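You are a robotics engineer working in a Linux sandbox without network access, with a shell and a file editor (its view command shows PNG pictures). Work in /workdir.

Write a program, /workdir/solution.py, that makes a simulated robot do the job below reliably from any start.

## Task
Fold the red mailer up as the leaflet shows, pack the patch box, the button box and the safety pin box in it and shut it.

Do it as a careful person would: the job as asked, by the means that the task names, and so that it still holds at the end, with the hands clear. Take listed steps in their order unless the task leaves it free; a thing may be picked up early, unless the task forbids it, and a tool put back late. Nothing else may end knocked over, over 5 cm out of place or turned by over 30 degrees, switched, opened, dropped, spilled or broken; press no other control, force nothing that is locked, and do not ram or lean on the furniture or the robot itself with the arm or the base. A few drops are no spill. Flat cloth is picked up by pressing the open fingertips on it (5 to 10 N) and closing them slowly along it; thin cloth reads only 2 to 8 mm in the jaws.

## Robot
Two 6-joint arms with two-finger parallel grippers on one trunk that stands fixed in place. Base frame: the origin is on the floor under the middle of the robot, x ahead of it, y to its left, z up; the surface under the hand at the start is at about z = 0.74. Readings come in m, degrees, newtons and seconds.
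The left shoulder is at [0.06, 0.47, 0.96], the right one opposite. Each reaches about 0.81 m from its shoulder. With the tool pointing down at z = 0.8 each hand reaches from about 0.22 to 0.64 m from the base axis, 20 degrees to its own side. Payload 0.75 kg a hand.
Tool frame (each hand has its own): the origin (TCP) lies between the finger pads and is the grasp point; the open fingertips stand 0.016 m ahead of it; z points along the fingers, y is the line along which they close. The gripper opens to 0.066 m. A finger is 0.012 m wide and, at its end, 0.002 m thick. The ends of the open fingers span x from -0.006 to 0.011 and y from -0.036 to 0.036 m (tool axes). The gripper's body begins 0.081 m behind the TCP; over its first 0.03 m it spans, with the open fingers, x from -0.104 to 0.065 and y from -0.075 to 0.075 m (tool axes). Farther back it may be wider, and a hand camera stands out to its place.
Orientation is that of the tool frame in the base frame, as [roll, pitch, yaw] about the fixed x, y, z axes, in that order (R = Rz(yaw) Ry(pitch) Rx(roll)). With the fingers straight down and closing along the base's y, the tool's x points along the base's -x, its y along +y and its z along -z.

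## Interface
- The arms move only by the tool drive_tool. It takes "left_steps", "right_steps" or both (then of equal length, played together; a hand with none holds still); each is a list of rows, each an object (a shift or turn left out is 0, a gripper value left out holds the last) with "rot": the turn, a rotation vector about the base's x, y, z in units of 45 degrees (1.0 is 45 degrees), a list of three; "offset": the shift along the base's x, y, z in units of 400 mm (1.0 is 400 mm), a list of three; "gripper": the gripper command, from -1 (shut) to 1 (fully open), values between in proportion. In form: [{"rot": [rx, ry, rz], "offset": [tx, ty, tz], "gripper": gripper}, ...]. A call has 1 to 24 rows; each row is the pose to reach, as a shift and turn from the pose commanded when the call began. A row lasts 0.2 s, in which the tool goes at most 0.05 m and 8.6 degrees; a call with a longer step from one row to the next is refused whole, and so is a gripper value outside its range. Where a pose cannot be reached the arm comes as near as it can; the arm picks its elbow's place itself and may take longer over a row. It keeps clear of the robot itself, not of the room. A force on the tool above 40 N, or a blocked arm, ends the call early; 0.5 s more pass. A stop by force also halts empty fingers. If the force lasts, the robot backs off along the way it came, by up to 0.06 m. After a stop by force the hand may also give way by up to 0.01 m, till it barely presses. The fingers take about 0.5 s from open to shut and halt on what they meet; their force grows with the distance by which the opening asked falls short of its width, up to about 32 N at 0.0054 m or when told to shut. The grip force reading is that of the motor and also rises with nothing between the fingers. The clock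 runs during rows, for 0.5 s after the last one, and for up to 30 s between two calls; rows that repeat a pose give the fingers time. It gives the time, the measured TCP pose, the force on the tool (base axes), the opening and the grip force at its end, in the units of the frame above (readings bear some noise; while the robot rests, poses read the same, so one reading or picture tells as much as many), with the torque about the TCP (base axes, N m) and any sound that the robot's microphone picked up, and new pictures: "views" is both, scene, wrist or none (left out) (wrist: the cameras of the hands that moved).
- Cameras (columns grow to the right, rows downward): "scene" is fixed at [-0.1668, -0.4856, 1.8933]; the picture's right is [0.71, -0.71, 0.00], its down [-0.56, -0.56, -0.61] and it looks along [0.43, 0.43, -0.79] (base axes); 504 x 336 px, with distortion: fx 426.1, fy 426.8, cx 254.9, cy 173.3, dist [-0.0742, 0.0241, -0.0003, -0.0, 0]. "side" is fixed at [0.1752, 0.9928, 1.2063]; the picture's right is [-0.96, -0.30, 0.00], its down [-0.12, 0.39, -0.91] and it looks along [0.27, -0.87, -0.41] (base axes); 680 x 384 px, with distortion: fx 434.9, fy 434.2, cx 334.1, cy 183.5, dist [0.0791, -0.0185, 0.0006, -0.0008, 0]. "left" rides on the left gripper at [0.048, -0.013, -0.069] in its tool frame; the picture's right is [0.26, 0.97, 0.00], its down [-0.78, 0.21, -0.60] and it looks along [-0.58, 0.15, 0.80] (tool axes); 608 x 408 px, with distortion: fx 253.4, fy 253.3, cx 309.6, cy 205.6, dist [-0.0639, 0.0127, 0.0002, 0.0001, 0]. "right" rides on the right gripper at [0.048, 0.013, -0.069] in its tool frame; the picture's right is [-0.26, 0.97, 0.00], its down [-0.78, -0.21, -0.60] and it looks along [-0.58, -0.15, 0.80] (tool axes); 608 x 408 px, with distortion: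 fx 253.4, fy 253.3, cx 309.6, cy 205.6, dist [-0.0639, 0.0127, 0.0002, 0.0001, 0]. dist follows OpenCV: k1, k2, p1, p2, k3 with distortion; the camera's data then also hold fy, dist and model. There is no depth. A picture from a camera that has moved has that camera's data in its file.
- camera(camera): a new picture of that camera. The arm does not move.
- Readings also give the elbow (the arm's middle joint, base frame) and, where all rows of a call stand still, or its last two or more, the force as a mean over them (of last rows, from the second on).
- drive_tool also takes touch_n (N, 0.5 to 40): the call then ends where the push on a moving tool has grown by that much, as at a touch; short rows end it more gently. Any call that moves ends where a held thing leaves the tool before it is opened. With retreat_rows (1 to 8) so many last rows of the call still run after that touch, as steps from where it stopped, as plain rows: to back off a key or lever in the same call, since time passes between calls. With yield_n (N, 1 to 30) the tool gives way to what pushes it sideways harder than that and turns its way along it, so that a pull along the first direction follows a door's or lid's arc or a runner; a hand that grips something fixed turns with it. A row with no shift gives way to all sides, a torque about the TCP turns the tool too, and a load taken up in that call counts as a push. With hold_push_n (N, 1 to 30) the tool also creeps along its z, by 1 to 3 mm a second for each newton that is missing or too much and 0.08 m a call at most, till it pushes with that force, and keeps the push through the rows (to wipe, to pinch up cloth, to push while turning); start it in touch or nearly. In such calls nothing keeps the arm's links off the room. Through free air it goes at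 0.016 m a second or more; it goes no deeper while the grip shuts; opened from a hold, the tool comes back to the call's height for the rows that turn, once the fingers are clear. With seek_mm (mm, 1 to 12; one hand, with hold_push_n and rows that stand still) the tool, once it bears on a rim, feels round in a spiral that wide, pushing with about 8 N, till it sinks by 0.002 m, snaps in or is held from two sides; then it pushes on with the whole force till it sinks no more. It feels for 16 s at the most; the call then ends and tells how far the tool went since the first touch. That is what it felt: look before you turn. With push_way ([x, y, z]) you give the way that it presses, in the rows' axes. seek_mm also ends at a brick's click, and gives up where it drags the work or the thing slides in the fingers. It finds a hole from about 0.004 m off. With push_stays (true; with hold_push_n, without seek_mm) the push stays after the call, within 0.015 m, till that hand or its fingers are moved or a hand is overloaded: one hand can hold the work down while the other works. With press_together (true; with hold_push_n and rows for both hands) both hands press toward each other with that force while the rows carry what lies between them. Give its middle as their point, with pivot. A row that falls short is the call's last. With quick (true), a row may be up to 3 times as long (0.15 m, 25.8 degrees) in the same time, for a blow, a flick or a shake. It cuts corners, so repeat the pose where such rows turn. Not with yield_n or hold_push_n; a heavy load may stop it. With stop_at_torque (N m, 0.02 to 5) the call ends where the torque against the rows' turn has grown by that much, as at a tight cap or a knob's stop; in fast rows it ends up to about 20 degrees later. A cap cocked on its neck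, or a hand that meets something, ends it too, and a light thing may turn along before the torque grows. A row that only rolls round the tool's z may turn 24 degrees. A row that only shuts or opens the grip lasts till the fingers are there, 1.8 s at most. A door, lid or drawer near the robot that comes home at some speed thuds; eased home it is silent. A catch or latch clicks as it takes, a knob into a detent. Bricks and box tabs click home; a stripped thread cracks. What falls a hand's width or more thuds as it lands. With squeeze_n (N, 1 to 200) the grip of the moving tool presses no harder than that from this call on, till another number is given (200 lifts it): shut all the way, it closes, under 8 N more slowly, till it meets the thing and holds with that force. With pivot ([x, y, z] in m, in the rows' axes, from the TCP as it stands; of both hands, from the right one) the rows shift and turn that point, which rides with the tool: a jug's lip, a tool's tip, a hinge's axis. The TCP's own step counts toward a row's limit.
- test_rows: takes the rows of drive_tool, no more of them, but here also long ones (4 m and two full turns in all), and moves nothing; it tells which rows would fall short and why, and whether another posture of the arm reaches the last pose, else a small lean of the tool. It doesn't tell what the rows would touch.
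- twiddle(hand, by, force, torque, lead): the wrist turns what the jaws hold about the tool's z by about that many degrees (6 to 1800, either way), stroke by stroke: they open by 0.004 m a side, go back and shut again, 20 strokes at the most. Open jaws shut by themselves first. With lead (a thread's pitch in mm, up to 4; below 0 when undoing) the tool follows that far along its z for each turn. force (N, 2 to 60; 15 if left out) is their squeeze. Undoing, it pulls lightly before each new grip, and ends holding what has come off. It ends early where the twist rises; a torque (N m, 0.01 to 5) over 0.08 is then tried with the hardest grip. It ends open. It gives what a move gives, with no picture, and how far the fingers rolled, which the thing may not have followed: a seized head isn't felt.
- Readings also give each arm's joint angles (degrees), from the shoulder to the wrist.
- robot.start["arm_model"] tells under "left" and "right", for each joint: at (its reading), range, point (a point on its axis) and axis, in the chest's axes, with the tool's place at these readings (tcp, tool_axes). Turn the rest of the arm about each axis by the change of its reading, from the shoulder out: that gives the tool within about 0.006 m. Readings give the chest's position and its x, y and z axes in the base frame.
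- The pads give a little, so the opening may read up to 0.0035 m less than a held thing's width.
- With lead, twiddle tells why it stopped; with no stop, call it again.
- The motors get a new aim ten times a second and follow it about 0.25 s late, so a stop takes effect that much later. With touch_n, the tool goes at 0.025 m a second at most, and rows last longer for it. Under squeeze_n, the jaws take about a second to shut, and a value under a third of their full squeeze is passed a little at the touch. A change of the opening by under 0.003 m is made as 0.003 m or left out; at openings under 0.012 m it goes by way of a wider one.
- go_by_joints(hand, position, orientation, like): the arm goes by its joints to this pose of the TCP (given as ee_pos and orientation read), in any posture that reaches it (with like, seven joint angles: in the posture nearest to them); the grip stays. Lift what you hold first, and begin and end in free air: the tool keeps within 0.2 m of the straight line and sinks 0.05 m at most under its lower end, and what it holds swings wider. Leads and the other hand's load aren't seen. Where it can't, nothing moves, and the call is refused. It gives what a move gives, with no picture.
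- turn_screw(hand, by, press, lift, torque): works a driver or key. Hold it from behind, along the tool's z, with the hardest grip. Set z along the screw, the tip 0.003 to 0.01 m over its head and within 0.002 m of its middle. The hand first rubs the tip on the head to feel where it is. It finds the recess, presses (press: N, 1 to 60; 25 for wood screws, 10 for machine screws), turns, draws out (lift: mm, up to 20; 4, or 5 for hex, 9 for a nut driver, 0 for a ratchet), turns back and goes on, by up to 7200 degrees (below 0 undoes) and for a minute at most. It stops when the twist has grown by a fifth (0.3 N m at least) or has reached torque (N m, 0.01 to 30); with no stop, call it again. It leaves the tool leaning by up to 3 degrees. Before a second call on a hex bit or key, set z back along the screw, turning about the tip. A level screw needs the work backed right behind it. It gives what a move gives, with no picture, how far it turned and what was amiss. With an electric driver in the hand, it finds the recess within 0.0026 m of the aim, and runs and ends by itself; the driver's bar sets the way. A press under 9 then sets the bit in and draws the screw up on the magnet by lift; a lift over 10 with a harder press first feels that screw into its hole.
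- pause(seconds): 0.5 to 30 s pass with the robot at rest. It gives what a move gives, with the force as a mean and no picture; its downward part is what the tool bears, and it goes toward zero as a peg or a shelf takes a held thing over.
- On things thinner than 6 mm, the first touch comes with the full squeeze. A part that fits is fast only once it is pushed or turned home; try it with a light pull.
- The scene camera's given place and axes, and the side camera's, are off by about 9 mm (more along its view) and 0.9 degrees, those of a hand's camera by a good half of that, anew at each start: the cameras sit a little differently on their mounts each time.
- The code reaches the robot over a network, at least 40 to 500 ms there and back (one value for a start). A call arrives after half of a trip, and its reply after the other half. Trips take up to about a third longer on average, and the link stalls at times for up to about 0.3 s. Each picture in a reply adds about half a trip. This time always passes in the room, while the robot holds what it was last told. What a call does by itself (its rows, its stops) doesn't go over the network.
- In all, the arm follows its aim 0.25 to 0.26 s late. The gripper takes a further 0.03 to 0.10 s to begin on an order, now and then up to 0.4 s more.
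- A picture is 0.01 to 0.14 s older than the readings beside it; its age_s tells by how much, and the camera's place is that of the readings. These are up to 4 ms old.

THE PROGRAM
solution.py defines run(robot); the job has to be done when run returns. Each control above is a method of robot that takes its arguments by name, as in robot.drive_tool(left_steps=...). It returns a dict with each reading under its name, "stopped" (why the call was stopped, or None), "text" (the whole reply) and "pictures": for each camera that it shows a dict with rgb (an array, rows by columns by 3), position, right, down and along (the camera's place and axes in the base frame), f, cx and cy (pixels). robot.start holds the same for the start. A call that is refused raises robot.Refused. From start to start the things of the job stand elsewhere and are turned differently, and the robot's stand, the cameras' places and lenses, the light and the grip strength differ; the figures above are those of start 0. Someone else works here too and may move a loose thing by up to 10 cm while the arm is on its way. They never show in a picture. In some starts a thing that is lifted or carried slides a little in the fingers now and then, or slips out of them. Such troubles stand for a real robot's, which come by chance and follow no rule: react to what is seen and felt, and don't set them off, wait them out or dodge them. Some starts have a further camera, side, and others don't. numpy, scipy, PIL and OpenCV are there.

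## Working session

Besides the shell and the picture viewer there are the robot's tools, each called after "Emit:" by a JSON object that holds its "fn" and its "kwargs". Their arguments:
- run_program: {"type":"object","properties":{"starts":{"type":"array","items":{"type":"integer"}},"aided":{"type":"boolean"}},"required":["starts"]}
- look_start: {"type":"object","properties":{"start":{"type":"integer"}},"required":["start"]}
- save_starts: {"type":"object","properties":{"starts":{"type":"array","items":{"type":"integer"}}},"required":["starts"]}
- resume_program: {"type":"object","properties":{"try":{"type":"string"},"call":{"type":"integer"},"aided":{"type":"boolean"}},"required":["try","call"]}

Start 0 reads:
time_s: 0.0
left_ee_pos: [0.3336, 0.2529, 1.0784]
left_orientation: [179.8, -0.4, 179.9]
left_contact_force: [0.0, -0.3, -0.6]
left_wrist_torque: [0.02, 0.0, -0.06]
left_width: 0.066
left_grip_force: 0.1
left_joint angles: [38.4, -1.5, 0.0, 88.3, 0.1, 93.7, 38.3]
left_elbow: [0.0999, 0.4379, 1.2609]
right_ee_pos: [0.2883, -0.0313, 1.063]
right_orientation: [-179.2, -0.4, -179.9]
right_contact_force: [-0.6, 0.6, -0.5]
right_wrist_torque: [-0.01, -0.02, 0.01]
right_width: 0.066
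right_grip_force: 0.0
right_joint angles: [62.5, 31.7, 0.0, 43.0, 0.0, 106.2, 62.4]
right_elbow: [0.1561, -0.285, 1.184]
chest position: [-0.0002, -0.0001, 0.96]
chest axes: [[1.0, 0.0, 0.0], [0.0, 1.0, 0.0], [0.0, 0.0, 1.0]]
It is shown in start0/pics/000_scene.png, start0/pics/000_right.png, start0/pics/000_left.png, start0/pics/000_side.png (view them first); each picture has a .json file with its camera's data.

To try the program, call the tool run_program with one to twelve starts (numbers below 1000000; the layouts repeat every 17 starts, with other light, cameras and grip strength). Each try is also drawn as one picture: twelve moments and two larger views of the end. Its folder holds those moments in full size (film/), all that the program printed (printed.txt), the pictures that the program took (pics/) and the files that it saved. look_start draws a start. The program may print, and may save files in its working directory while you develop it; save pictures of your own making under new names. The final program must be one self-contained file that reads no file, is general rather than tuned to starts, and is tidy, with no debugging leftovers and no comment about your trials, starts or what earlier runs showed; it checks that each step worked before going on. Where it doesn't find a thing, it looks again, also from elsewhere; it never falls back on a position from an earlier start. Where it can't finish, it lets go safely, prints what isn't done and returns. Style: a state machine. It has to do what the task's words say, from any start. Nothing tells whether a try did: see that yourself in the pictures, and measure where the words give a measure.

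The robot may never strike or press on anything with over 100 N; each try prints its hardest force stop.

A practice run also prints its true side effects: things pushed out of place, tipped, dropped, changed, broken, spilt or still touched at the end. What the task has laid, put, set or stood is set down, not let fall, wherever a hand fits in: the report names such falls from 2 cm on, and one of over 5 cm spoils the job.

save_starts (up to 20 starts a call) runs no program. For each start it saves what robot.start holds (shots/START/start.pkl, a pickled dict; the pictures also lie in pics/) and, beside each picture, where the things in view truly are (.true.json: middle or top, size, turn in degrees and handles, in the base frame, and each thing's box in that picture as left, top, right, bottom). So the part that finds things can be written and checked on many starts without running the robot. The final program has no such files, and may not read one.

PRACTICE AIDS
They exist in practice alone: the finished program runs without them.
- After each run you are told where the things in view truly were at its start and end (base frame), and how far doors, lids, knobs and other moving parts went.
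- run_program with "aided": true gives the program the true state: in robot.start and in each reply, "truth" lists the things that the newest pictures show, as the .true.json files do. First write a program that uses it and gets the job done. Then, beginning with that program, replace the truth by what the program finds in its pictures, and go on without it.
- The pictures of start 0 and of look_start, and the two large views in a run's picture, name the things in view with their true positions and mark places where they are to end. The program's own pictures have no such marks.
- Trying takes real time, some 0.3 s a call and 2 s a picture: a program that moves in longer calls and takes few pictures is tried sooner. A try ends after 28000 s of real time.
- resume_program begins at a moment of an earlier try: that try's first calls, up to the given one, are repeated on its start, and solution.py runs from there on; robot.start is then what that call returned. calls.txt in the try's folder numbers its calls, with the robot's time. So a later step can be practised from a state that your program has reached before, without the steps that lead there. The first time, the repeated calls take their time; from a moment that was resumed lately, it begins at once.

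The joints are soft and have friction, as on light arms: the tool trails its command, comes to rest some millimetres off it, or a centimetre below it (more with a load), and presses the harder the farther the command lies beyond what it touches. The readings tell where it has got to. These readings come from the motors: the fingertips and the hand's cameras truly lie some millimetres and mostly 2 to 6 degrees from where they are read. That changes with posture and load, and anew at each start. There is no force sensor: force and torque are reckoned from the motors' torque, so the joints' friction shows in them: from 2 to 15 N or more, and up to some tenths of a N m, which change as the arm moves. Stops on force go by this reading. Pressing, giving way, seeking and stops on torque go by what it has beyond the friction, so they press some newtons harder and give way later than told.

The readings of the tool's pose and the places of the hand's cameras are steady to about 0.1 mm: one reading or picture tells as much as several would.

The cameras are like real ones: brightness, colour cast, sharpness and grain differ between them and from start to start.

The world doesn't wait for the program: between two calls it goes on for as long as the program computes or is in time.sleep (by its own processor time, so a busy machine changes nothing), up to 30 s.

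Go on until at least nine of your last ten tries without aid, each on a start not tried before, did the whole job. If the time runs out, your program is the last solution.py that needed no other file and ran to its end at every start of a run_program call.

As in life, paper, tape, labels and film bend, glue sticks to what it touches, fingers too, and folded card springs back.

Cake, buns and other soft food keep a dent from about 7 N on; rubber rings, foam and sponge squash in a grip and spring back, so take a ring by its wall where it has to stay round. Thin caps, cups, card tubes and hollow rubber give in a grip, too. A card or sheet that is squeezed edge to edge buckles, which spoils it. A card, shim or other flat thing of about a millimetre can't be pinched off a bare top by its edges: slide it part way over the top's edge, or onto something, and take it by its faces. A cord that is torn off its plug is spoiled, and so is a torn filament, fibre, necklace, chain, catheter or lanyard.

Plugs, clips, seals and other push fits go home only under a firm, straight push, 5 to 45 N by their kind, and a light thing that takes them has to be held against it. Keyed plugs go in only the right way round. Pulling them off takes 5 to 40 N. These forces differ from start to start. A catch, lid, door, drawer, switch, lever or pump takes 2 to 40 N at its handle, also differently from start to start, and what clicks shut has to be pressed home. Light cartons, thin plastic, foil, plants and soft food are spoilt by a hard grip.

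```bash
cd /workdir; ls -laR . | head -60; nproc; free -g; python3 -V; pip list 2>/dev/null | head -80
```

```text
.:
total 16
drwxr-xr-x  4 agent agent 4096 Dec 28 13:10 .
drwxr-xr-x 22 root  root  4096 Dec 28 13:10 ..
drwxr-xr-x  2 agent agent 4096 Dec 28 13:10 pics
drwxr-xr-x  3 agent agent 4096 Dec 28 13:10 start0

./pics:
total 8
drwxr-xr-x 2 agent agent 4096 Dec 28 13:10 .
drwxr-xr-x 4 agent agent 4096 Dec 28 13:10 ..

./start0:
total 12
drwxr-xr-x 3 agent agent 4096 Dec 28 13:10 .
drwxr-xr-x 4 agent agent 4096 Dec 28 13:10 ..
drwxr-xr-x 2 agent agent 4096 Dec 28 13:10 pics

./start0/pics:
total 1268
drwxr-xr-x 2 agent agent   4096 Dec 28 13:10 .
drwxr-xr-x 3 agent agent   4096 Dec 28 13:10 ..
-rw-r--r-- 1 agent agent    273 Jan  1  1970 000_left.json
-rw-r--r-- 1 agent agent 282038 Jan  1  1970 000_left.png
-rw-r--r-- 1 agent agent    278 Jan  1  1970 000_right.json
-rw-r--r-- 1 agent agent 361277 Jan  1  1970 000_right.png
-rw-r--r-- 1 agent agent    274 Jan  1  1970 000_scene.json
-rw-r--r-- 1 agent agent 247226 Jan  1  1970 000_scene.png
-rw-r--r-- 1 agent agent    276 Jan  1  1970 000_side.json
-rw-r--r-- 1 agent agent 374928 Jan  1  1970 000_side.png
2
               total        used        free      shared  buff/cache   available
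Mem:               3           0           3           0           0           3
Swap:              0           0           0
Python 3.13.15
```

View /workdir/start0/pics/000_scene.png

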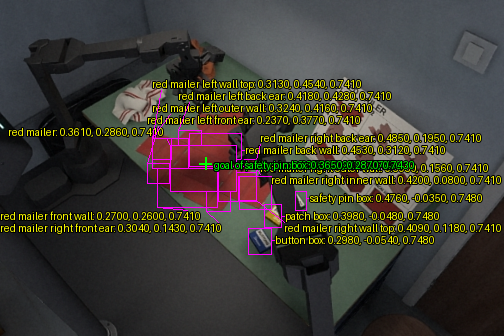

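View /workdir/start0/pics/000_right.png

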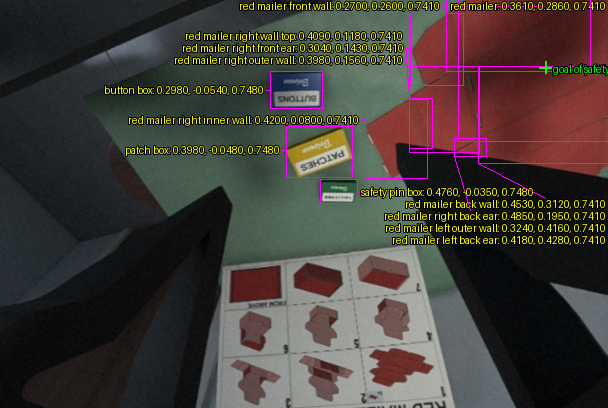

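View /workdir/start0/pics/000_left.png

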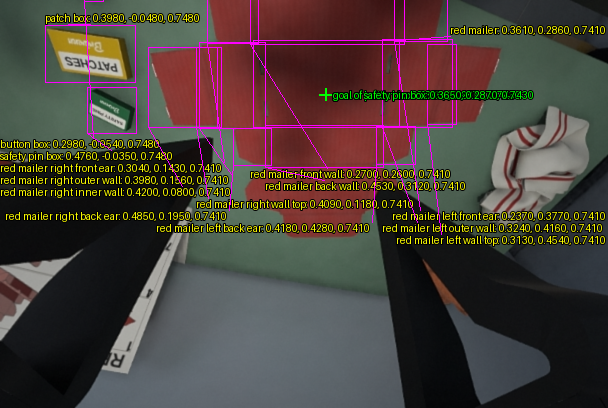

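View /workdir/start0/pics/000_side.png

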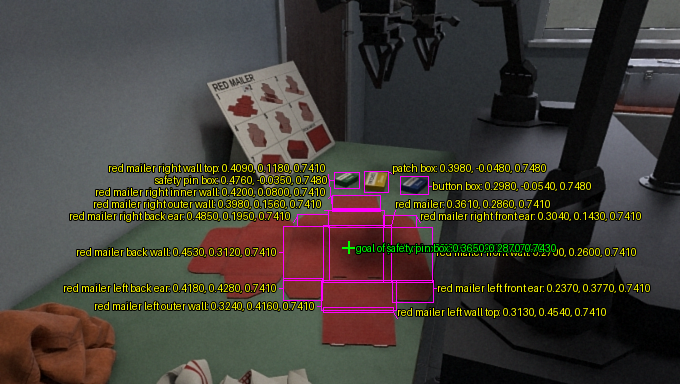

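Emit:
{"fn": "save_starts", "kwargs": {"starts": [0,1,2,3,4,5,6,7,8,9,10,11,12,13,14,15,16]}}

```text
shots/0: start.pkl, pics/000_scene.true.json, pics/000_right.true.json, pics/000_left.true.json, pics/000_side.true.json
shots/1: start.pkl, pics/000_scene.true.json, pics/000_right.true.json, pics/000_left.true.json, pics/000_side.true.json
shots/2: start.pkl, pics/000_scene.true.json, pics/000_right.true.json, pics/000_left.true.json, pics/000_side.true.json
shots/3: start.pkl, pics/000_scene.true.json, pics/000_right.true.json, pics/000_left.true.json, pics/000_side.true.json
shots/4: start.pkl, pics/000_scene.true.json, pics/000_right.true.json, pics/000_left.true.json, pics/000_side.true.json
shots/5: start.pkl, pics/000_scene.true.json, pics/000_right.true.json, pics/000_left.true.json, pics/000_side.true.json
shots/6: start.pkl, pics/000_scene.true.json, pics/000_right.true.json, pics/000_left.true.json, pics/000_side.true.json
shots/7: start.pkl, pics/000_scene.true.json, pics/000_right.true.json, pics/000_left.true.json, pics/000_side.true.json
shots/8: start.pkl, pics/000_scene.true.json, pics/000_right.true.json, pics/000_left.true.json, pics/000_side.true.json
shots/9: start.pkl, pics/000_scene.true.json, pics/000_right.true.json, pics/000_left.true.json, pics/000_side.true.json
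shots/10: start.pkl, pics/000_scene.true.json, pics/000_right.true.json, pics/000_left.true.json, pics/000_side.true.json
shots/11: start.pkl, pics/000_scene.true.json, pics/000_right.true.json, pics/000_left.true.json, pics/000_side.true.json
shots/12: start.pkl, pics/000_scene.true.json, pics/000_right.true.json, pics/000_left.true.json, pics/000_side.true.json
shots/13: start.pkl, pics/000_scene.true.json, pics/000_right.true.json, pics/000_left.true.json, pics/000_side.true.json
shots/14: start.pkl, pics/000_scene.true.json, pics/000_right.true.json, pics/000_left.true.json, pics/000_side.true.json
shots/15: start.pkl, pics/000_scene.true.json, pics/000_right.true.json, pics/000_left.true.json, pics/000_side.true.json
shots/16: start.pkl, pics/000_scene.true.json, pics/000_right.true.json, pics/000_left.true.json, pics/000_side.true.json
```

```bash
cd /workdir; ls -la shots/0 shots/0/pics; cat shots/0/pics/000_side.true.json; python3 -c "
import pickle
d=pickle.load(open('shots/0/start.pkl','rb'))
for k,v in d.items():
    if k=='pictures':
        for c,p in v.items(): print(c,{a:(b.shape if a=='rgb' else b) for a,b in p.items()})
    else: print(k,':',v)
"
```

```text
shots/0:
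total 2732
drwxr-xr-x  3 agent agent    4096 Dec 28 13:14 .
drwxr-xr-x 19 agent agent    4096 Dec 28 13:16 ..
drwxr-xr-x  2 agent agent    4096 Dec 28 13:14 pics
-rw-r--r--  1 agent agent 2785257 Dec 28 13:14 start.pkl

shots/0/pics:
total 1248
drwxr-xr-x 2 agent agent   4096 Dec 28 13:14 .
drwxr-xr-x 3 agent agent   4096 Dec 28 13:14 ..
-rw-r--r-- 1 agent agent    273 Jan  1  1970 000_left.json
-rw-r--r-- 1 agent agent 266644 Jan  1  1970 000_left.png
-rw-r--r-- 1 agent agent   3357 Jan  1  1970 000_left.true.json
-rw-r--r-- 1 agent agent    278 Jan  1  1970 000_right.json
-rw-r--r-- 1 agent agent 358701 Jan  1  1970 000_right.png
-rw-r--r-- 1 agent agent   3306 Jan  1  1970 000_right.true.json
-rw-r--r-- 1 agent agent    274 Jan  1  1970 000_scene.json
-rw-r--r-- 1 agent agent 235899 Jan  1  1970 000_scene.png
-rw-r--r-- 1 agent agent   3375 Jan  1  1970 000_scene.true.json
-rw-r--r-- 1 agent agent    276 Jan  1  1970 000_side.json
-rw-r--r-- 1 agent agent 368382 Jan  1  1970 000_side.png
-rw-r--r-- 1 agent agent   3375 Jan  1  1970 000_side.true.json
{"time_s": 0.0, "things": [{"name": "red mailer", "centre": [0.361, 0.286, 0.741], "size": [0.196, 0.118, 0.003], "yaw": -74.0, "tilt": 0, "foot_top_z": [0.74, 0.743], "box": [323, 225, 391, 282]}, {"name": "patch box", "centre": [0.398, -0.048, 0.748], "size": [0.095, 0.052, 0.016], "yaw": -84.0, "tilt": 0, "foot_top_z": [0.74, 0.756], "box": [364, 171, 388, 192]}, {"name": "red mailer inside", "top": [0.365, 0.287, 0.743], "size": [0.152, 0.091], "yaw": -74.0}, {"name": "button box", "centre": [0.298, -0.054, 0.748], "size": [0.07, 0.046, 0.016], "yaw": -105.0, "tilt": 0, "foot_top_z": [0.74, 0.756], "box": [400, 176, 428, 194]}, {"name": "safety pin box", "centre": [0.476, -0.035, 0.748], "size": [0.06, 0.04, 0.016], "yaw":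 -108.0, "tilt": 0, "foot_top_z": [0.74, 0.756], "box": [334, 172, 359, 188]}, {"name": "red mailer front wall", "centre": [0.27, 0.26, 0.741], "moves": "turns", "axis": [-0.27, 0.96, 0.0], "pivot": [0.304, 0.27, 0.741], "now": 0.0, "shut_open": [90.0, 0.0], "box": [383, 227, 432, 282]}, {"name": "red mailer right front ear", "centre": [0.304, 0.143, 0.741], "handles": [[0.313, 0.125, 0.741]], "moves": "turns", "axis": [-0.96, -0.27, 0.0], "pivot": [0.295, 0.168, 0.741], "now": -0.0, "shut_open": [90.0, 0.0], "box": [383, 215, 416, 227]}, {"name": "red mailer right outer wall", "centre": [0.398, 0.156, 0.741], "moves": "turns", "axis": [-0.96, -0.27, 0.0], "pivot": [0.388, 0.191, 0.741], "now": -0.0, "shut_open": [90.0, 0.0], "box": [328, 210, 384, 227]}, {"name": "red mailer back wall", "centre": [0.453, 0.312, 0.741], "moves": "turns", "axis": [0.27, -0.96, 0.0], "pivot": [0.418, 0.302, 0.741], "now": -0.0, "shut_open": [90.0, 0.0], "box": [283, 226, 329, 280]}, {"name": "red mailer right inner wall", "centre": [0.42, 0.08, 0.741], "handles": [[0.428, 0.053, 0.741]], "moves": "turns", "axis": [-0.96, -0.27, 0.0], "pivot": [0.41, 0.115, 0.741], "now": 0.0, "shut_open": [90.0, 0.0], "box": [332, 195, 380, 209]}, {"name": "red mailer right wall top", "centre": [0.409, 0.118, 0.741], "moves": "turns", "axis": [-0.96, -0.27, 0.0], "pivot": [0.408, 0.121, 0.741], "now": 0.0, "shut_open": [90.0, 0.0], "box": [332, 208, 380, 211]}, {"name": "red mailer left front ear", "centre": [0.237, 0.377, 0.741], "handles": [[0.235, 0.398, 0.741]], "moves": "turns", "axis": [0.96, 0.27, 0.0], "pivot": [0.243, 0.351, 0.741], "now": -0.0, "shut_open": [90.0, 0.0], "box": [392, 280, 433, 302]}, {"name": "red mailer right back ear", "centre": [0.485, 0.195, 0.741], "handles": [[0.487, 0.174,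 0.741]], "moves": "turns", "axis": [-0.96, -0.27, 0.0], "pivot": [0.48, 0.221, 0.741], "now": 0.0, "shut_open": [90.0, 0.0], "box": [297, 214, 328, 226]}, {"name": "red mailer left outer wall", "centre": [0.324, 0.416, 0.741], "moves": "turns", "axis": [0.96, 0.27, 0.0], "pivot": [0.334, 0.38, 0.741], "now": -0.0, "shut_open": [90.0, 0.0], "box": [321, 280, 396, 310]}, {"name": "red mailer left back ear", "centre": [0.418, 0.428, 0.741], "handles": [[0.409, 0.447, 0.741]], "moves": "turns", "axis": [0.96, 0.27, 0.0], "pivot": [0.428, 0.403, 0.741], "now": 0.0, "shut_open": [90.0, 0.0], "box": [283, 278, 322, 300]}, {"name": "red mailer left wall top", "centre": [0.313, 0.454, 0.741], "moves": "turns", "axis": [0.96, 0.27, 0.0], "pivot": [0.314, 0.451, 0.741], "now": 0.0, "shut_open": [90.0, 0.0], "box": [323, 307, 393, 312]}]}stopped : None
text : time_s: 0.0
left_ee_pos: [0.3336, 0.2529, 1.0784]
left_orientation: [179.8, -0.4, 179.9]
left_contact_force: [0.0, -0.3, -0.6]
left_wrist_torque: [0.02, 0.0, -0.06]
left_width: 0.066
left_grip_force: 0.1
left_joint angles: [38.4, -1.5, 0.0, 88.3, 0.1, 93.7, 38.3]
left_elbow: [0.0999, 0.4379, 1.2609]
right_ee_pos: [0.2883, -0.0313, 1.063]
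right_orientation: [-179.2, -0.4, -179.9]
right_contact_force: [-0.6, 0.6, -0.5]
right_wrist_torque: [-0.01, -0.02, 0.01]
right_width: 0.066
right_grip_force: 0.0
right_joint angles: [62.5, 31.7, 0.0, 43.0, 0.0, 106.2, 62.4]
right_elbow: [0.1561, -0.285, 1.184]
chest position: [-0.0002, -0.0001, 0.96]
chest axes: [[1.0, 0.0, 0.0], [0.0, 1.0, 0.0], [0.0, 0.0, 1.0]]
time_s : 0.0
left_ee_pos : [0.3336, 0.2529, 1.0784]
left_orientation : [179.8, -0.4, 179.9]
left_contact_force : [0.0, -0.3, -0.6]
left_wrist_torque : [0.02, 0.0, -0.06]
left_width : 0.066
left_grip_force : 0.1
left_joint angles : [38.4, -1.5, 0.0, 88.3, 0.1, 93.7, 38.3]
left_elbow : [0.0999, 0.4379, 1.2609]
right_ee_pos : [0.2883, -0.0313, 1.063]
right_orientation : [-179.2, -0.4, -179.9]
right_contact_force : [-0.6, 0.6, -0.5]
right_wrist_torque : [-0.01, -0.02, 0.01]
right_width : 0.066
right_grip_force : 0.0
right_joint angles : [62.5, 31.7, 0.0, 43.0, 0.0, 106.2, 62.4]
right_elbow : [0.1561, -0.285, 1.184]
chest position : [-0.0002, -0.0001, 0.96]
chest axes : [[1.0, 0.0, 0.0], [0.0, 1.0, 0.0], [0.0, 0.0, 1.0]]
scene {'position': array([-0.1668, -0.4856,  1.8933]), 'right': array([ 0.7076, -0.7066,  0.    ]), 'down': array([-0.561 , -0.5618, -0.608 ]), 'along': array([ 0.4296,  0.4302, -0.794 ]), 'f': 426.1, 'cx': 254.9, 'cy': 173.3, 'fy': 426.8, 'dist': array([-0.0742,  0.0241, -0.0003, -0.    ,  0.    ]), 'model': 'radial', 'age_s': 0.109, 'rgb': (336, 504, 3)}
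right {'position': array([ 0.2414, -0.018 ,  1.1322]), 'right': array([ 0.2541,  0.9671, -0.0155]), 'down': array([ 0.7811, -0.1957,  0.5929]), 'along': array([ 0.5703, -0.1628, -0.8051]), 'f': 253.4, 'cx': 309.6, 'cy': 205.6, 'fy': 253.3, 'dist': array([-0.0639,  0.0127,  0.0002,  0.0001,  0.    ]), 'model': 'radial', 'age_s': 0.124, 'rgb': (408, 608, 3)}
left {'position': array([0.2865, 0.2399, 1.1478]), 'right': array([-0.255 ,  0.967 ,  0.0055]), 'down': array([0.7809, 0.2026, 0.5909]), 'along': array([ 0.5702,  0.155 , -0.8068]), 'f': 253.4, 'cx': 309.6, 'cy': 205.6, 'fy': 253.3, 'dist': array([-0.0639,  0.0127,  0.0002,  0.0001,  0.    ]), 'model': 'radial', 'age_s': 0.131, 'rgb': (408, 608, 3)}
side {'position': array([0.1752, 0.9928, 1.2063]), 'right': array([-0.9554, -0.2952,  0.    ]), 'down': array([-0.1205,  0.39  , -0.9129]), 'along': array([ 0.2695, -0.8722, -0.4082]), 'f': 434.9, 'cx': 334.1, 'cy': 183.5, 'fy': 434.2, 'dist': array([ 0.0791, -0.0185,  0.0006, -0.0008,  0.    ]), 'model': 'radial', 'age_s': 0.132, 'rgb': (384, 680, 3)}
arm_model : {'left': {'at': [38.37, -1.51, 0.0, 88.31, 0.14, 93.69, 38.27], 'range': [[-175.0, 175.0], [-104.0, 70.0], [0.0, 0.0], [2.0, 178.0], [-175.0, 175.0], [-105.0, 126.0], [-175.0, 175.0]], 'point': [[0.06, 0.47, -0.0481], [0.06, 0.47, 0.0], [0.06, 0.47, 0.0], [0.1005, 0.438, 0.3015], [0.257, 0.314, 0.3126], [0.3353, 0.252, 0.3182], [0.3344, 0.2524, 0.2135]], 'axis': [[0.0, 0.0, -1.0], [0.6208, 0.784, 0.0], [0.0, 0.0, 0.0], [0.6208, 0.784, 0.0], [-0.7828, 0.6198, -0.0558], [0.6209, 0.7839, -0.0025], [0.0083, -0.0034, 1.0]], 'slides': [False, False, False, False, False, False, False], 'tcp': [0.3337, 0.2527, 0.1185], 'tool_axes': [[-1.0, 0.0012, 0.0075], [0.0012, 1.0, 0.0034], [-0.0075, 0.0034, -1.0]]}, 'right': {'at':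 [62.49, 31.72, 0.0, 43.02, 0.04, 106.17, 62.37], 'range': [[-175.0, 175.0], [-104.0, 70.0], [0.0, 0.0], [2.0, 178.0], [-175.0, 175.0], [-105.0, 126.0], [-175.0, 175.0]], 'point': [[0.06, -0.47, -0.048], [0.06, -0.47, 0.0], [0.06, -0.47, 0.0], [0.1563, -0.2852, 0.2239], [0.2454, -0.114, 0.2765], [0.2899, -0.0285, 0.3028], [0.2891, -0.0299, 0.1981]], 'axis': [[0.0, 0.0, 1.0], [-0.8869, 0.4619, 0.0], [0.0, 0.0, 0.0], [-0.8869, 0.4619, 0.0], [0.4456, 0.8557, 0.2632], [-0.887, 0.4617, 0.0007], [-0.008, -0.0138, -0.9999]], 'slides': [False, False, False, False, False, False, False], 'tcp': [0.2884, -0.0312, 0.1031], 'tool_axes': [[-1.0, -0.0016, 0.0072], [-0.0017, 0.9999, -0.0137], [-0.0072, -0.0138, -0.9999]]}}
```

```bash
cd /workdir; mkdir -p v; cat > up.py <<'E'
import sys, cv2
# up.py in out scale [x0 y0 x1 y1] [rot]
a=sys.argv
im=cv2.imread(a[1]); s=float(a[3])
if len(a)>=8:
    x0,y0,x1,y1=map(int,a[4:8]); im=im[y0:y1,x0:x1]
if len(a)>=9 and a[8]=='r': im=im[::-1,::-1]
im=cv2.resize(im,None,fx=s,fy=s,interpolation=cv2.INTER_CUBIC)
import numpy as np
im=(255*(im/255.)**0.7).astype('uint8')
cv2.imwrite(a[2],im)
E
python3 up.py shots/0/pics/000_side.png v/a.png 2
python3 up.py shots/0/pics/000_right.png v/b.png 5 210 235 460 408 r
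python3 up.py shots/0/pics/000_left.png v/c.png 2
python3 up.py shots/0/pics/000_scene.png v/d.png 2.5
python3 - <<'E'
import cv2, numpy as np, glob
for cam in ['scene','left','right']:
    ims=[]
    for s in range(17):
        im=cv2.imread(f'shots/{s}/pics/000_{cam}.png'); im=cv2.resize(im,(456,306)); im=(255*(im/255.)**0.7).astype('uint8')
        cv2.putText(im,str(s),(5,25),0,0.9,(0,255,255),2); ims.append(im)
    while len(ims)%4: ims.append(np.zeros_like(ims[0]))
    cv2.imwrite(f'v/all_{cam}.png',np.vstack([np.hstack(ims[i:i+4]) for i in range(0,len(ims),4)]))
E
ls shots/*/pics/000_side.png
```

```text
shots/0/pics/000_side.png
shots/1/pics/000_side.png
shots/10/pics/000_side.png
shots/11/pics/000_side.png
shots/12/pics/000_side.png
shots/13/pics/000_side.png
shots/14/pics/000_side.png
shots/15/pics/000_side.png
shots/16/pics/000_side.png
shots/2/pics/000_side.png
shots/3/pics/000_side.png
shots/4/pics/000_side.png
shots/5/pics/000_side.png
shots/6/pics/000_side.png
shots/7/pics/000_side.png
shots/8/pics/000_side.png
shots/9/pics/000_side.png
```

View /workdir/v/a.png

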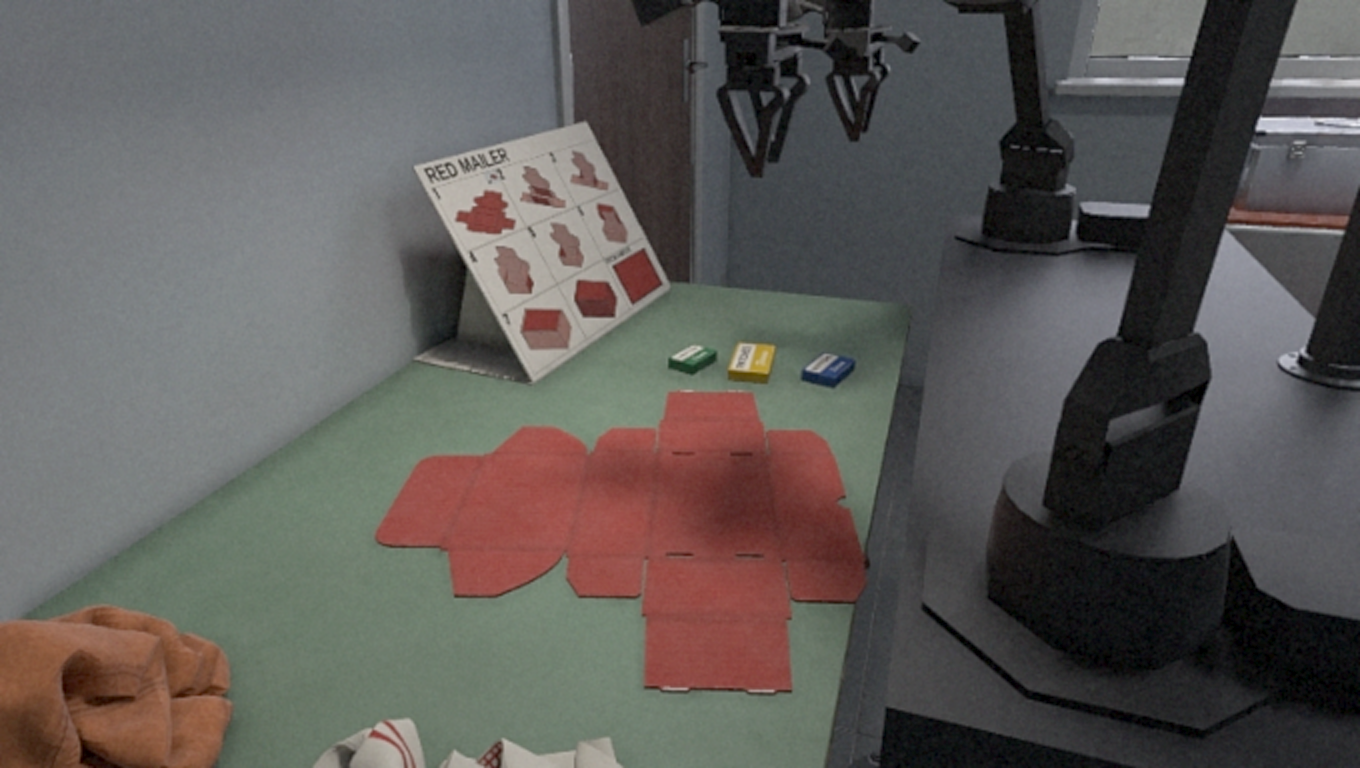

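View /workdir/v/b.png

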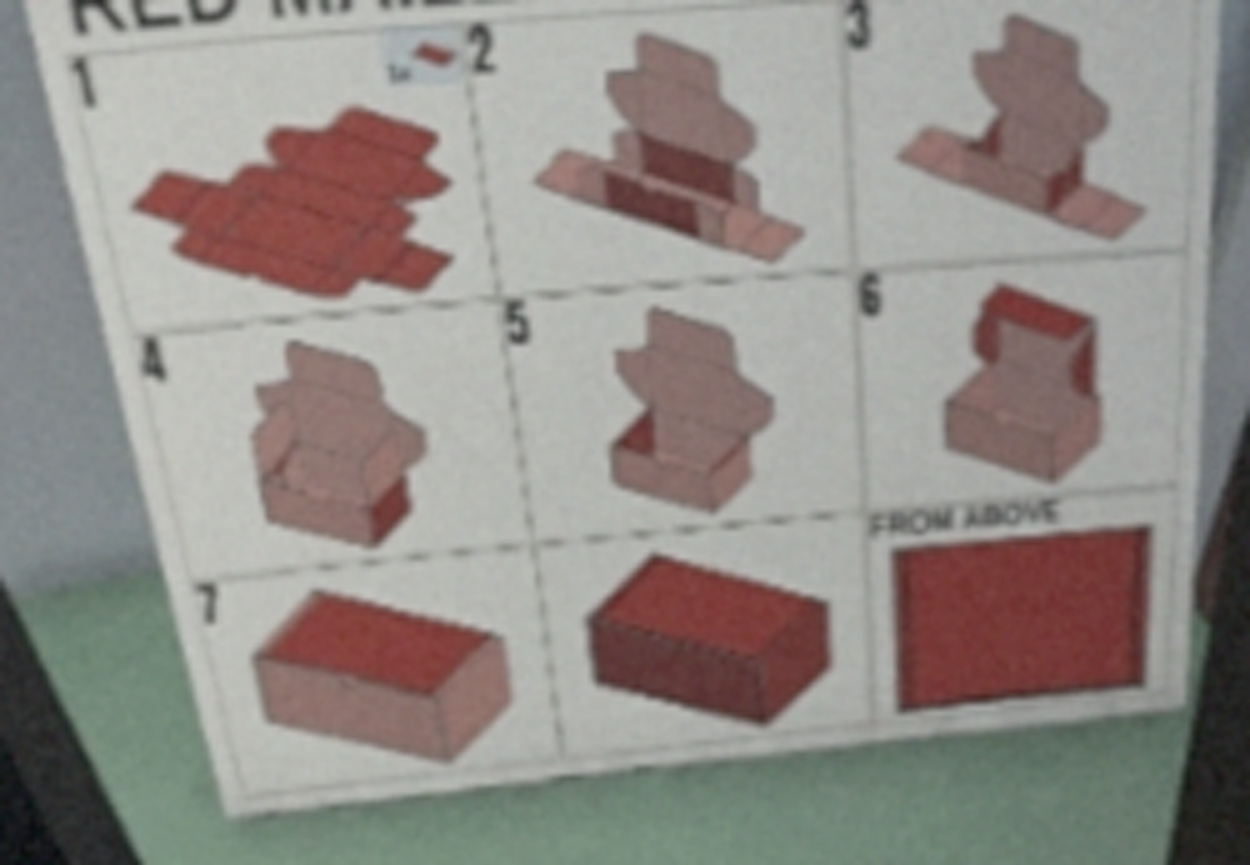

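View /workdir/v/all_scene.png

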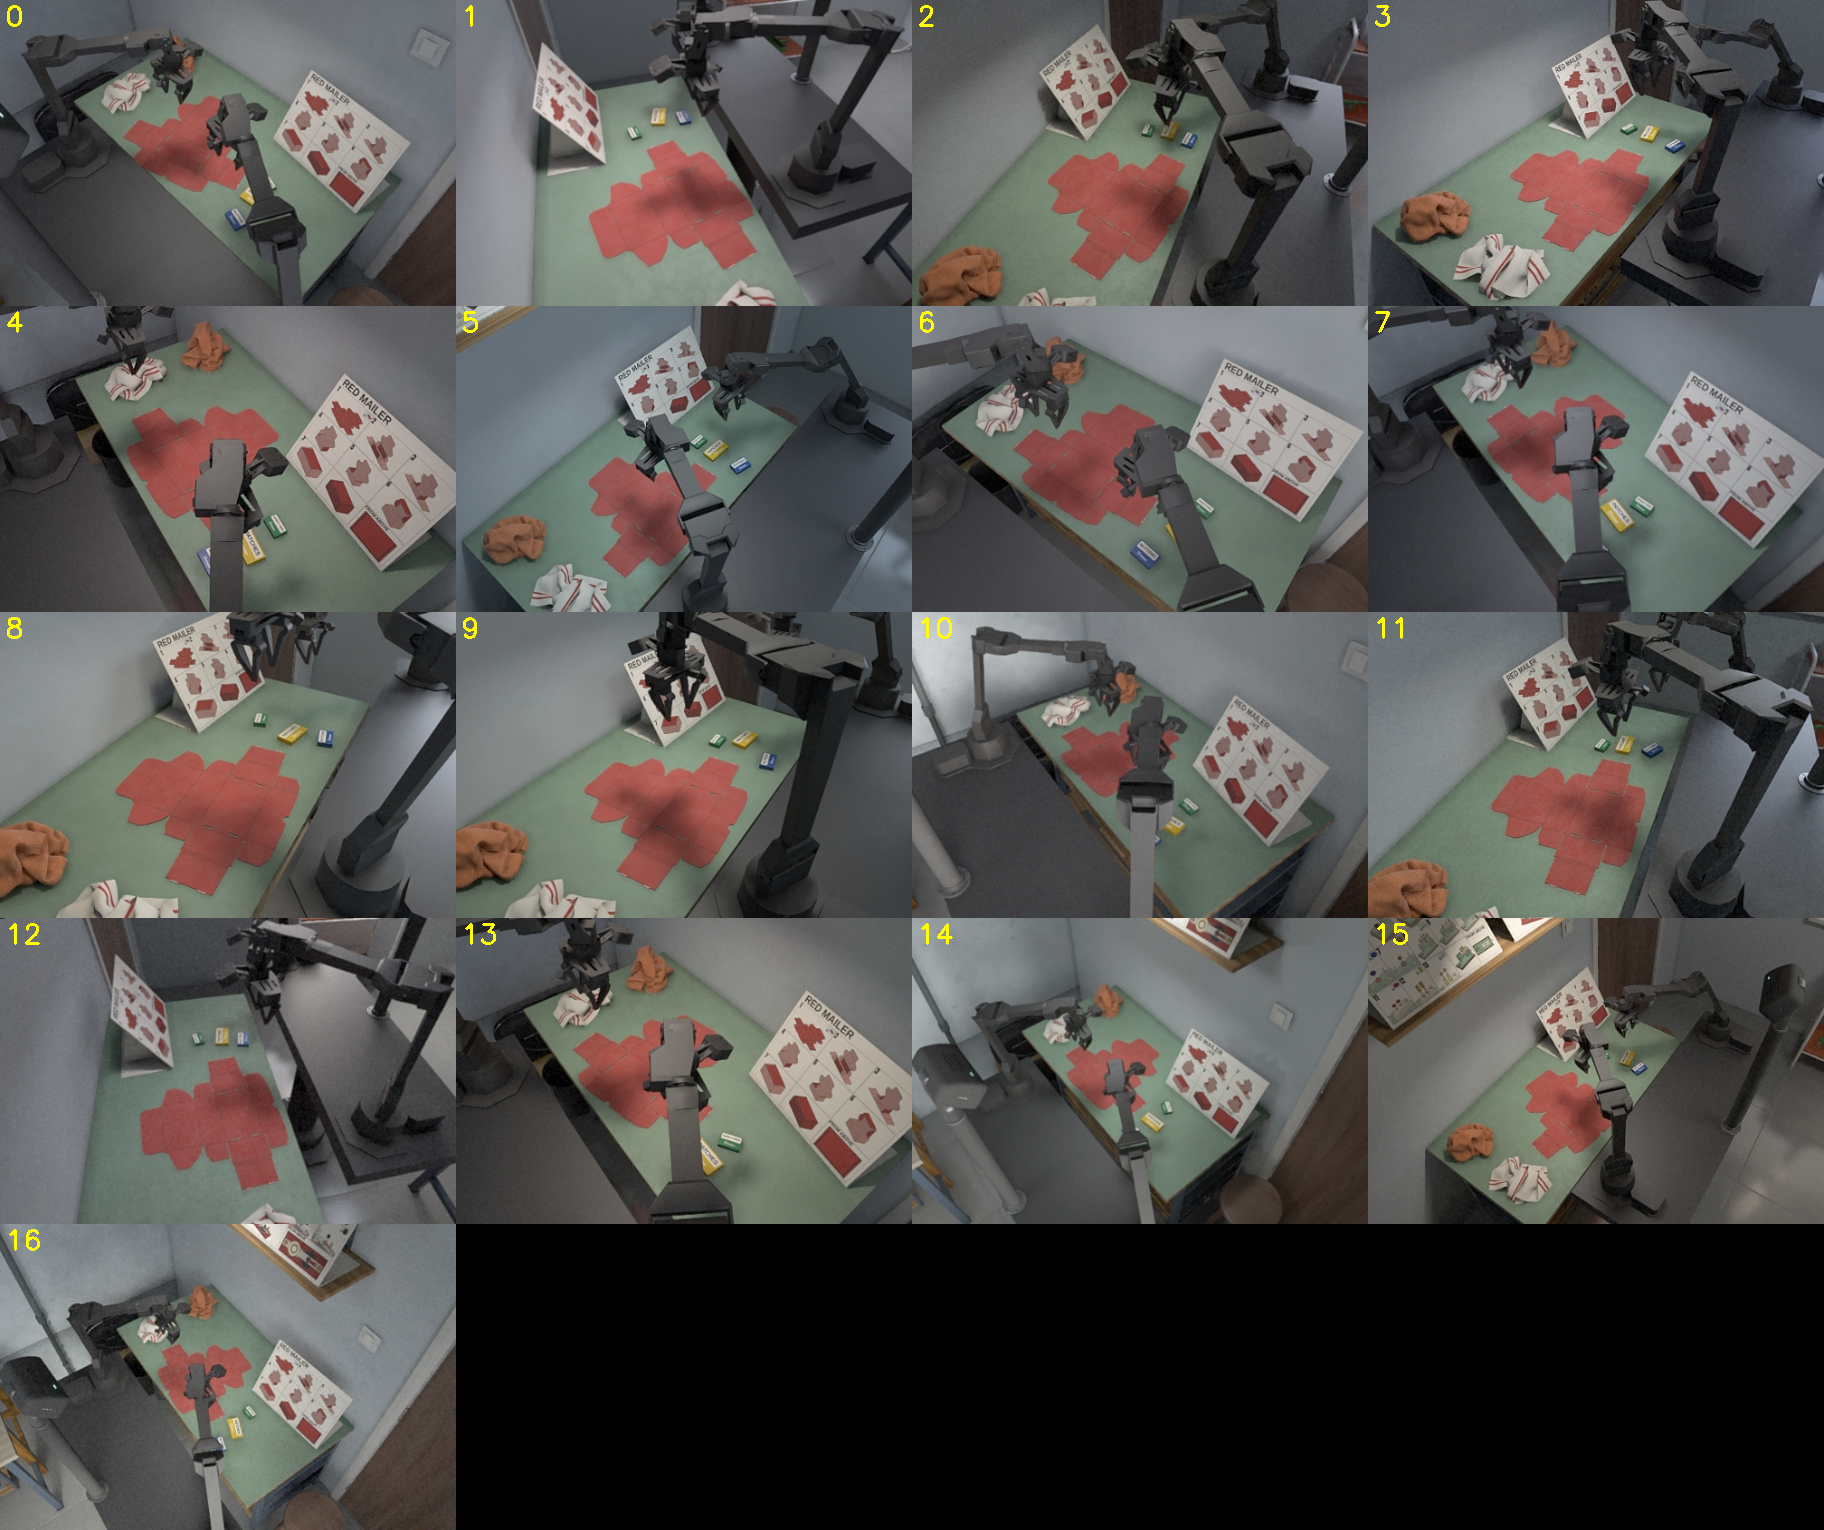

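```bash
cd /workdir; python3 - <<'E'
import json,glob,pickle
import numpy as np
for s in range(17):
    T={}
    for f in glob.glob(f'shots/{s}/pics/*.true.json'):
        for t in json.load(open(f))['things']: T[t['name']]=t
    d=pickle.load(open(f'shots/{s}/start.pkl','rb'))
    print(s,[ (n[:3],T[n]['centre'],T[n]['size'],T[n]['yaw']) for n in ['red mailer','patch box','button box','safety pin box'] if n in T])
    print('    ',d['left_ee_pos'],d['right_ee_pos'],d['chest position'],d['arm_model']['left']['point'][0],d['arm_model']['right']['point'][0], d['pictures']['scene']['position'],d['pictures']['side']['position'], d['pictures']['scene']['rgb'].shape,d['pictures']['side']['rgb'].shape,d['pictures']['left']['rgb'].shape,d['pictures']['left']['f'])
names=set()
for f in glob.glob(f'shots/*/pics/*.true.json'):
    for t in json.load(open(f))['things']: names.add(t['name'])
print(names)
E
```

```text
0 [('red', [0.361, 0.286, 0.741], [0.196, 0.118, 0.003], -74.0), ('pat', [0.398, -0.048, 0.748], [0.095, 0.052, 0.016], -84.0), ('but', [0.298, -0.054, 0.748], [0.07, 0.046, 0.016], -105.0), ('saf', [0.476, -0.035, 0.748], [0.06, 0.04, 0.016], -108.0)]
     [0.3336, 0.2529, 1.0784] [0.2883, -0.0313, 1.063] [-0.0002, -0.0001, 0.96] [0.06, 0.47, -0.0481] [0.06, -0.47, -0.048] [-0.1668 -0.4856  1.8933] [0.1752 0.9928 1.2063] (336, 504, 3) (384, 680, 3) (408, 608, 3) 253.4
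1 [('red', [0.37, 0.355, 0.741], [0.196, 0.118, 0.003], -79.0), ('pat', [0.386, -0.039, 0.748], [0.095, 0.052, 0.016], -107.0), ('but', [0.296, -0.005, 0.748], [0.07, 0.046, 0.016], -90.0), ('saf', [0.494, 0.028, 0.748], [0.06, 0.04, 0.016], -81.0)]
     [0.3568, 0.3226, 1.0448] [0.2896, 0.0045, 1.0027] [-0.0, -0.0, 0.96] [0.06, 0.47, -0.048] [0.06, -0.47, -0.0481] [0.5664 0.919  1.5009] [-0.218  -0.4126  1.2205] (336, 504, 3) (384, 680, 3) (408, 608, 3) 253.4
2 [('red', [0.365, 0.25, 0.741], [0.196, 0.118, 0.003], -100.0), ('pat', [0.378, -0.131, 0.748], [0.095, 0.052, 0.016], -88.0), ('but', [0.292, -0.106, 0.748], [0.07, 0.046, 0.016], -94.0), ('saf', [0.457, -0.097, 0.748], [0.06, 0.04, 0.016], -84.0)]
     [0.2897, 0.2043, 1.1063] [0.3502, -0.0492, 1.0025] [0.0001, 0.0001, 0.9599] [0.06, 0.47, -0.048] [0.06, -0.47, -0.0481] [0.131  0.7649 1.5586] [ 0.1613 -0.7985  1.1223] (336, 504, 3) (384, 680, 3) (408, 608, 3) 253.4
3 [('red', [0.415, 0.36, 0.741], [0.196, 0.118, 0.003], -83.0), ('pat', [0.443, -0.029, 0.748], [0.095, 0.052, 0.016], -79.0), ('but', [0.324, -0.013, 0.748], [0.07, 0.046, 0.016], -103.0), ('saf', [0.529, -0.011, 0.748], [0.06, 0.04, 0.016], -102.0)]
     [0.3112, 0.2806, 1.1228] [0.2895, 0.02, 1.0028] [-0.0001, -0.0001, 0.9599] [0.06, 0.47, -0.048] [0.06, -0.47, -0.0481] [-0.1262  1.137   1.5926] [0.4418 1.0522 1.3095] (336, 504, 3) (384, 680, 3) (408, 608, 3) 253.4
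4 [('red', [0.417, 0.328, 0.741], [0.196, 0.118, 0.003], -88.0), ('pat', [0.432, 0.001, 0.748], [0.095, 0.052, 0.016], -98.0), ('but', [0.331, 0.015, 0.748], [0.07, 0.046, 0.016], -93.0), ('saf', [0.525, 0.01, 0.748], [0.06, 0.04, 0.016], -97.0)]
     [0.3463, 0.4077, 1.0893] [0.353, -0.0265, 1.0026] [-0.0001, -0.0001, 0.9601] [0.06, 0.47, -0.048] [0.06, -0.47, -0.0481] [ 0.157  -0.3165  1.6265] [-0.2082  1.1574  1.4336] (336, 504, 3) (384, 680, 3) (408, 608, 3) 253.4
5 [('red', [0.37, 0.303, 0.741], [0.196, 0.118, 0.003], -89.0), ('pat', [0.396, -0.042, 0.748], [0.095, 0.052, 0.016], -95.0), ('but', [0.279, -0.043, 0.748], [0.07, 0.046, 0.016], -105.0), ('saf', [0.475, -0.032, 0.748], [0.06, 0.04, 0.016], -94.0)]
     [0.3554, 0.3143, 1.0454] [0.3524, -0.0314, 1.0023] [-0.0, -0.0001, 0.96] [0.06, 0.47, -0.048] [0.06, -0.47, -0.0481] [-0.0997  0.7506  1.9488] [ 0.284  -0.7472  1.1229] (336, 504, 3) (384, 680, 3) (408, 608, 3) 253.4
6 [('red', [0.418, 0.246, 0.741], [0.196, 0.118, 0.003], -86.0), ('pat', [0.431, -0.123, 0.748], [0.095, 0.052, 0.016], -113.0), ('but', [0.327, -0.075, 0.748], [0.07, 0.046, 0.016], -95.0), ('saf', [0.54, -0.121, 0.748], [0.06, 0.04, 0.016], -98.0)]
     [0.3495, 0.23, 1.0655] [0.3465, -0.0712, 1.0025] [0.0, -0.0001, 0.9597] [0.06, 0.47, -0.048] [0.06, -0.47, -0.0481] [ 0.0121 -0.2971  1.6572] [ 0.2671 -0.7835  1.1578] (336, 504, 3) (384, 680, 3) (408, 608, 3) 253.4
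7 [('red', [0.415, 0.293, 0.741], [0.196, 0.118, 0.003], -85.0), ('pat', [0.455, -0.036, 0.748], [0.095, 0.052, 0.016], -94.0), ('but', [0.345, -0.072, 0.748], [0.07, 0.046, 0.016], -85.0), ('saf', [0.531, -0.058, 0.748], [0.06, 0.04, 0.016], -77.0)]
     [0.382, 0.2962, 1.0743] [0.3532, -0.0237, 1.002] [-0.0, -0.0001, 0.9601] [0.06, 0.47, -0.048] [0.06, -0.47, -0.0481] [ 0.113  -0.3764  1.6578] [ 0.2874 -0.7744  1.1202] (336, 504, 3) (384, 680, 3) (408, 608, 3) 253.4
8 [('red', [0.378, 0.315, 0.741], [0.196, 0.118, 0.003], -83.0), ('pat', [0.373, -0.034, 0.748], [0.095, 0.052, 0.016], -100.0), ('but', [0.276, -0.061, 0.748], [0.07, 0.046, 0.016], -75.0), ('saf', [0.496, -0.06, 0.748], [0.06, 0.04, 0.016], -72.0)]
     [0.3161, 0.3362, 1.1233] [0.3512, -0.0431, 1.0036] [0.0001, -0.0002, 0.9601] [0.06, 0.47, -0.048] [0.06, -0.47, -0.0481] [0.0485 0.8843 1.3859] [-0.1564 -0.5285  1.1926] (336, 504, 3) (384, 680, 3) (408, 608, 3) 253.4
9 [('red', [0.377, 0.286, 0.741], [0.196, 0.118, 0.003], -84.0), ('pat', [0.401, -0.105, 0.748], [0.095, 0.052, 0.016], -94.0), ('but', [0.282, -0.034, 0.748], [0.07, 0.046, 0.016], -76.0), ('saf', [0.476, -0.042, 0.748], [0.06, 0.04, 0.016], -85.0)]
     [0.3884, 0.3103, 1.0624] [0.2893, -0.0235, 1.0606] [0.0001, 0.0, 0.96] [0.06, 0.47, -0.048] [0.06, -0.47, -0.0481] [0.0063 0.8219 1.3958] [ 0.2938 -0.7589  1.0885] (336, 504, 3) (384, 680, 3) (408, 608, 3) 253.4
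10 [('red', [0.422, 0.262, 0.741], [0.196, 0.118, 0.003], -85.0), ('pat', [0.42, -0.115, 0.748], [0.095, 0.052, 0.016], -75.0), ('but', [0.332, -0.127, 0.748], [0.07, 0.046, 0.016], -79.0), ('saf', [0.519, -0.101, 0.748], [0.06, 0.04, 0.016], -88.0)]
     [0.4154, 0.2342, 1.0044] [0.3436, -0.085, 1.0039] [0.0, 0.0001, 0.9599] [0.06, 0.47, -0.0481] [0.06, -0.47, -0.048] [-0.0957 -0.725   1.7112] [ 0.1325 -0.7144  1.1589] (336, 504, 3) (384, 680, 3) (408, 608, 3) 253.4
11 [('red', [0.377, 0.277, 0.741], [0.196, 0.118, 0.003], -85.0), ('pat', [0.401, -0.068, 0.748], [0.095, 0.052, 0.016], -86.0), ('but', [0.298, -0.078, 0.748], [0.07, 0.046, 0.016], -118.0), ('saf', [0.477, -0.031, 0.748], [0.06, 0.04, 0.016], -96.0)]
     [0.3301, 0.2572, 1.0599] [0.2901, -0.0076, 1.0508] [0.0, 0.0001, 0.9602] [0.06, 0.47, -0.048] [0.06, -0.47, -0.0481] [0.1433 0.8511 1.4568] [ 0.3929 -1.0986  1.3093] (336, 504, 3) (384, 680, 3) (408, 608, 3) 253.4
12 [('red', [0.419, 0.298, 0.741], [0.196, 0.118, 0.003], -86.0), ('pat', [0.413, -0.07, 0.748], [0.095, 0.052, 0.016], -100.0), ('but', [0.334, -0.038, 0.748], [0.07, 0.046, 0.016], -101.0), ('saf', [0.511, -0.074, 0.748], [0.06, 0.04, 0.016], -81.0)]
     [0.3478, 0.2333, 1.0824] [0.2881, -0.0334, 1.05] [0.0001, -0.0, 0.96] [0.06, 0.47, -0.048] [0.06, -0.47, -0.0481] [0.5211 0.8447 1.5323] [ 0.2152 -1.0929  1.2181] (336, 504, 3) (384, 680, 3) (408, 608, 3) 253.4
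13 [('red', [0.425, 0.293, 0.741], [0.196, 0.118, 0.003], -77.0), ('pat', [0.415, -0.044, 0.748], [0.095, 0.052, 0.016], -91.0), ('but', [0.345, -0.085, 0.748], [0.07, 0.046, 0.016], -82.0), ('saf', [0.497, -0.052, 0.748], [0.06, 0.04, 0.016], -58.0)]
     [0.3256, 0.2635, 1.112] [0.3533, -0.022, 1.0023] [-0.0001, 0.0001, 0.96] [0.06, 0.47, -0.048] [0.06, -0.47, -0.0481] [ 0.1055 -0.3739  1.6102] [0.0681 0.9424 1.1664] (336, 504, 3) (384, 680, 3) (408, 608, 3) 253.4
14 [('red', [0.422, 0.334, 0.741], [0.196, 0.118, 0.003], -86.0), ('pat', [0.443, -0.014, 0.748], [0.095, 0.052, 0.016], -81.0), ('but', [0.343, 0.015, 0.748], [0.07, 0.046, 0.016], -70.0), ('saf', [0.543, 0.005, 0.748], [0.06, 0.04, 0.016], -116.0)]
     [0.3067, 0.2849, 1.1014] [0.2899, 0.0049, 1.0272] [0.0001, -0.0001, 0.96] [0.06, 0.47, -0.048] [0.06, -0.47, -0.0481] [-0.1668 -0.7076  2.2237] [ 0.0662 -0.6355  1.1529] (336, 504, 3) (384, 680, 3) (408, 608, 3) 253.4
15 [('red', [0.379, 0.264, 0.741], [0.196, 0.118, 0.003], -100.0), ('pat', [0.383, -0.143, 0.748], [0.095, 0.052, 0.016], -79.0), ('but', [0.298, -0.117, 0.748], [0.07, 0.046, 0.016], -105.0), ('saf', [0.489, -0.079, 0.748], [0.06, 0.04, 0.016], -113.0)]
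     [0.3571, 0.2181, 1.0649] [0.3497, -0.0558, 1.0317] [-0.0, 0.0, 0.9598] [0.06, 0.47, -0.048] [0.06, -0.47, -0.0481] [-0.2345  1.0019  2.2133] [0.0751 0.9497 1.1554] (336, 504, 3) (384, 680, 3) (408, 608, 3) 253.4
16 [('red', [0.41, 0.291, 0.741], [0.196, 0.118, 0.003], -96.0), ('pat', [0.433, -0.049, 0.748], [0.095, 0.052, 0.016], -113.0), ('but', [0.328, -0.077, 0.748], [0.07, 0.046, 0.016], -107.0), ('saf', [0.535, -0.024, 0.748], [0.06, 0.04, 0.016], -91.0)]
     [0.3433, 0.3195, 1.0901] [0.2897, -0.0114, 1.0625] [0.0, -0.0, 0.9602] [0.06, 0.47, -0.048] [0.06, -0.47, -0.0481] [-0.0806 -0.7012  2.3084] [ 0.1135 -1.0353  1.3577] (336, 504, 3) (384, 680, 3) (408, 608, 3) 253.4
{'button box', 'red mailer left inner wall', 'red mailer left outer wall', 'red mailer left front ear', 'red mailer right wall top', 'red mailer front wall', 'red mailer back wall', 'red mailer right inner wall', 'red mailer', 'red mailer lid', 'red mailer right outer wall', 'red mailer inside', 'red mailer right front ear', 'patch box', 'red mailer left wall top', 'safety pin box', 'red mailer left back ear', 'red mailer right back ear', 'red mailer right lid wing', 'mailer leaflet'}
```

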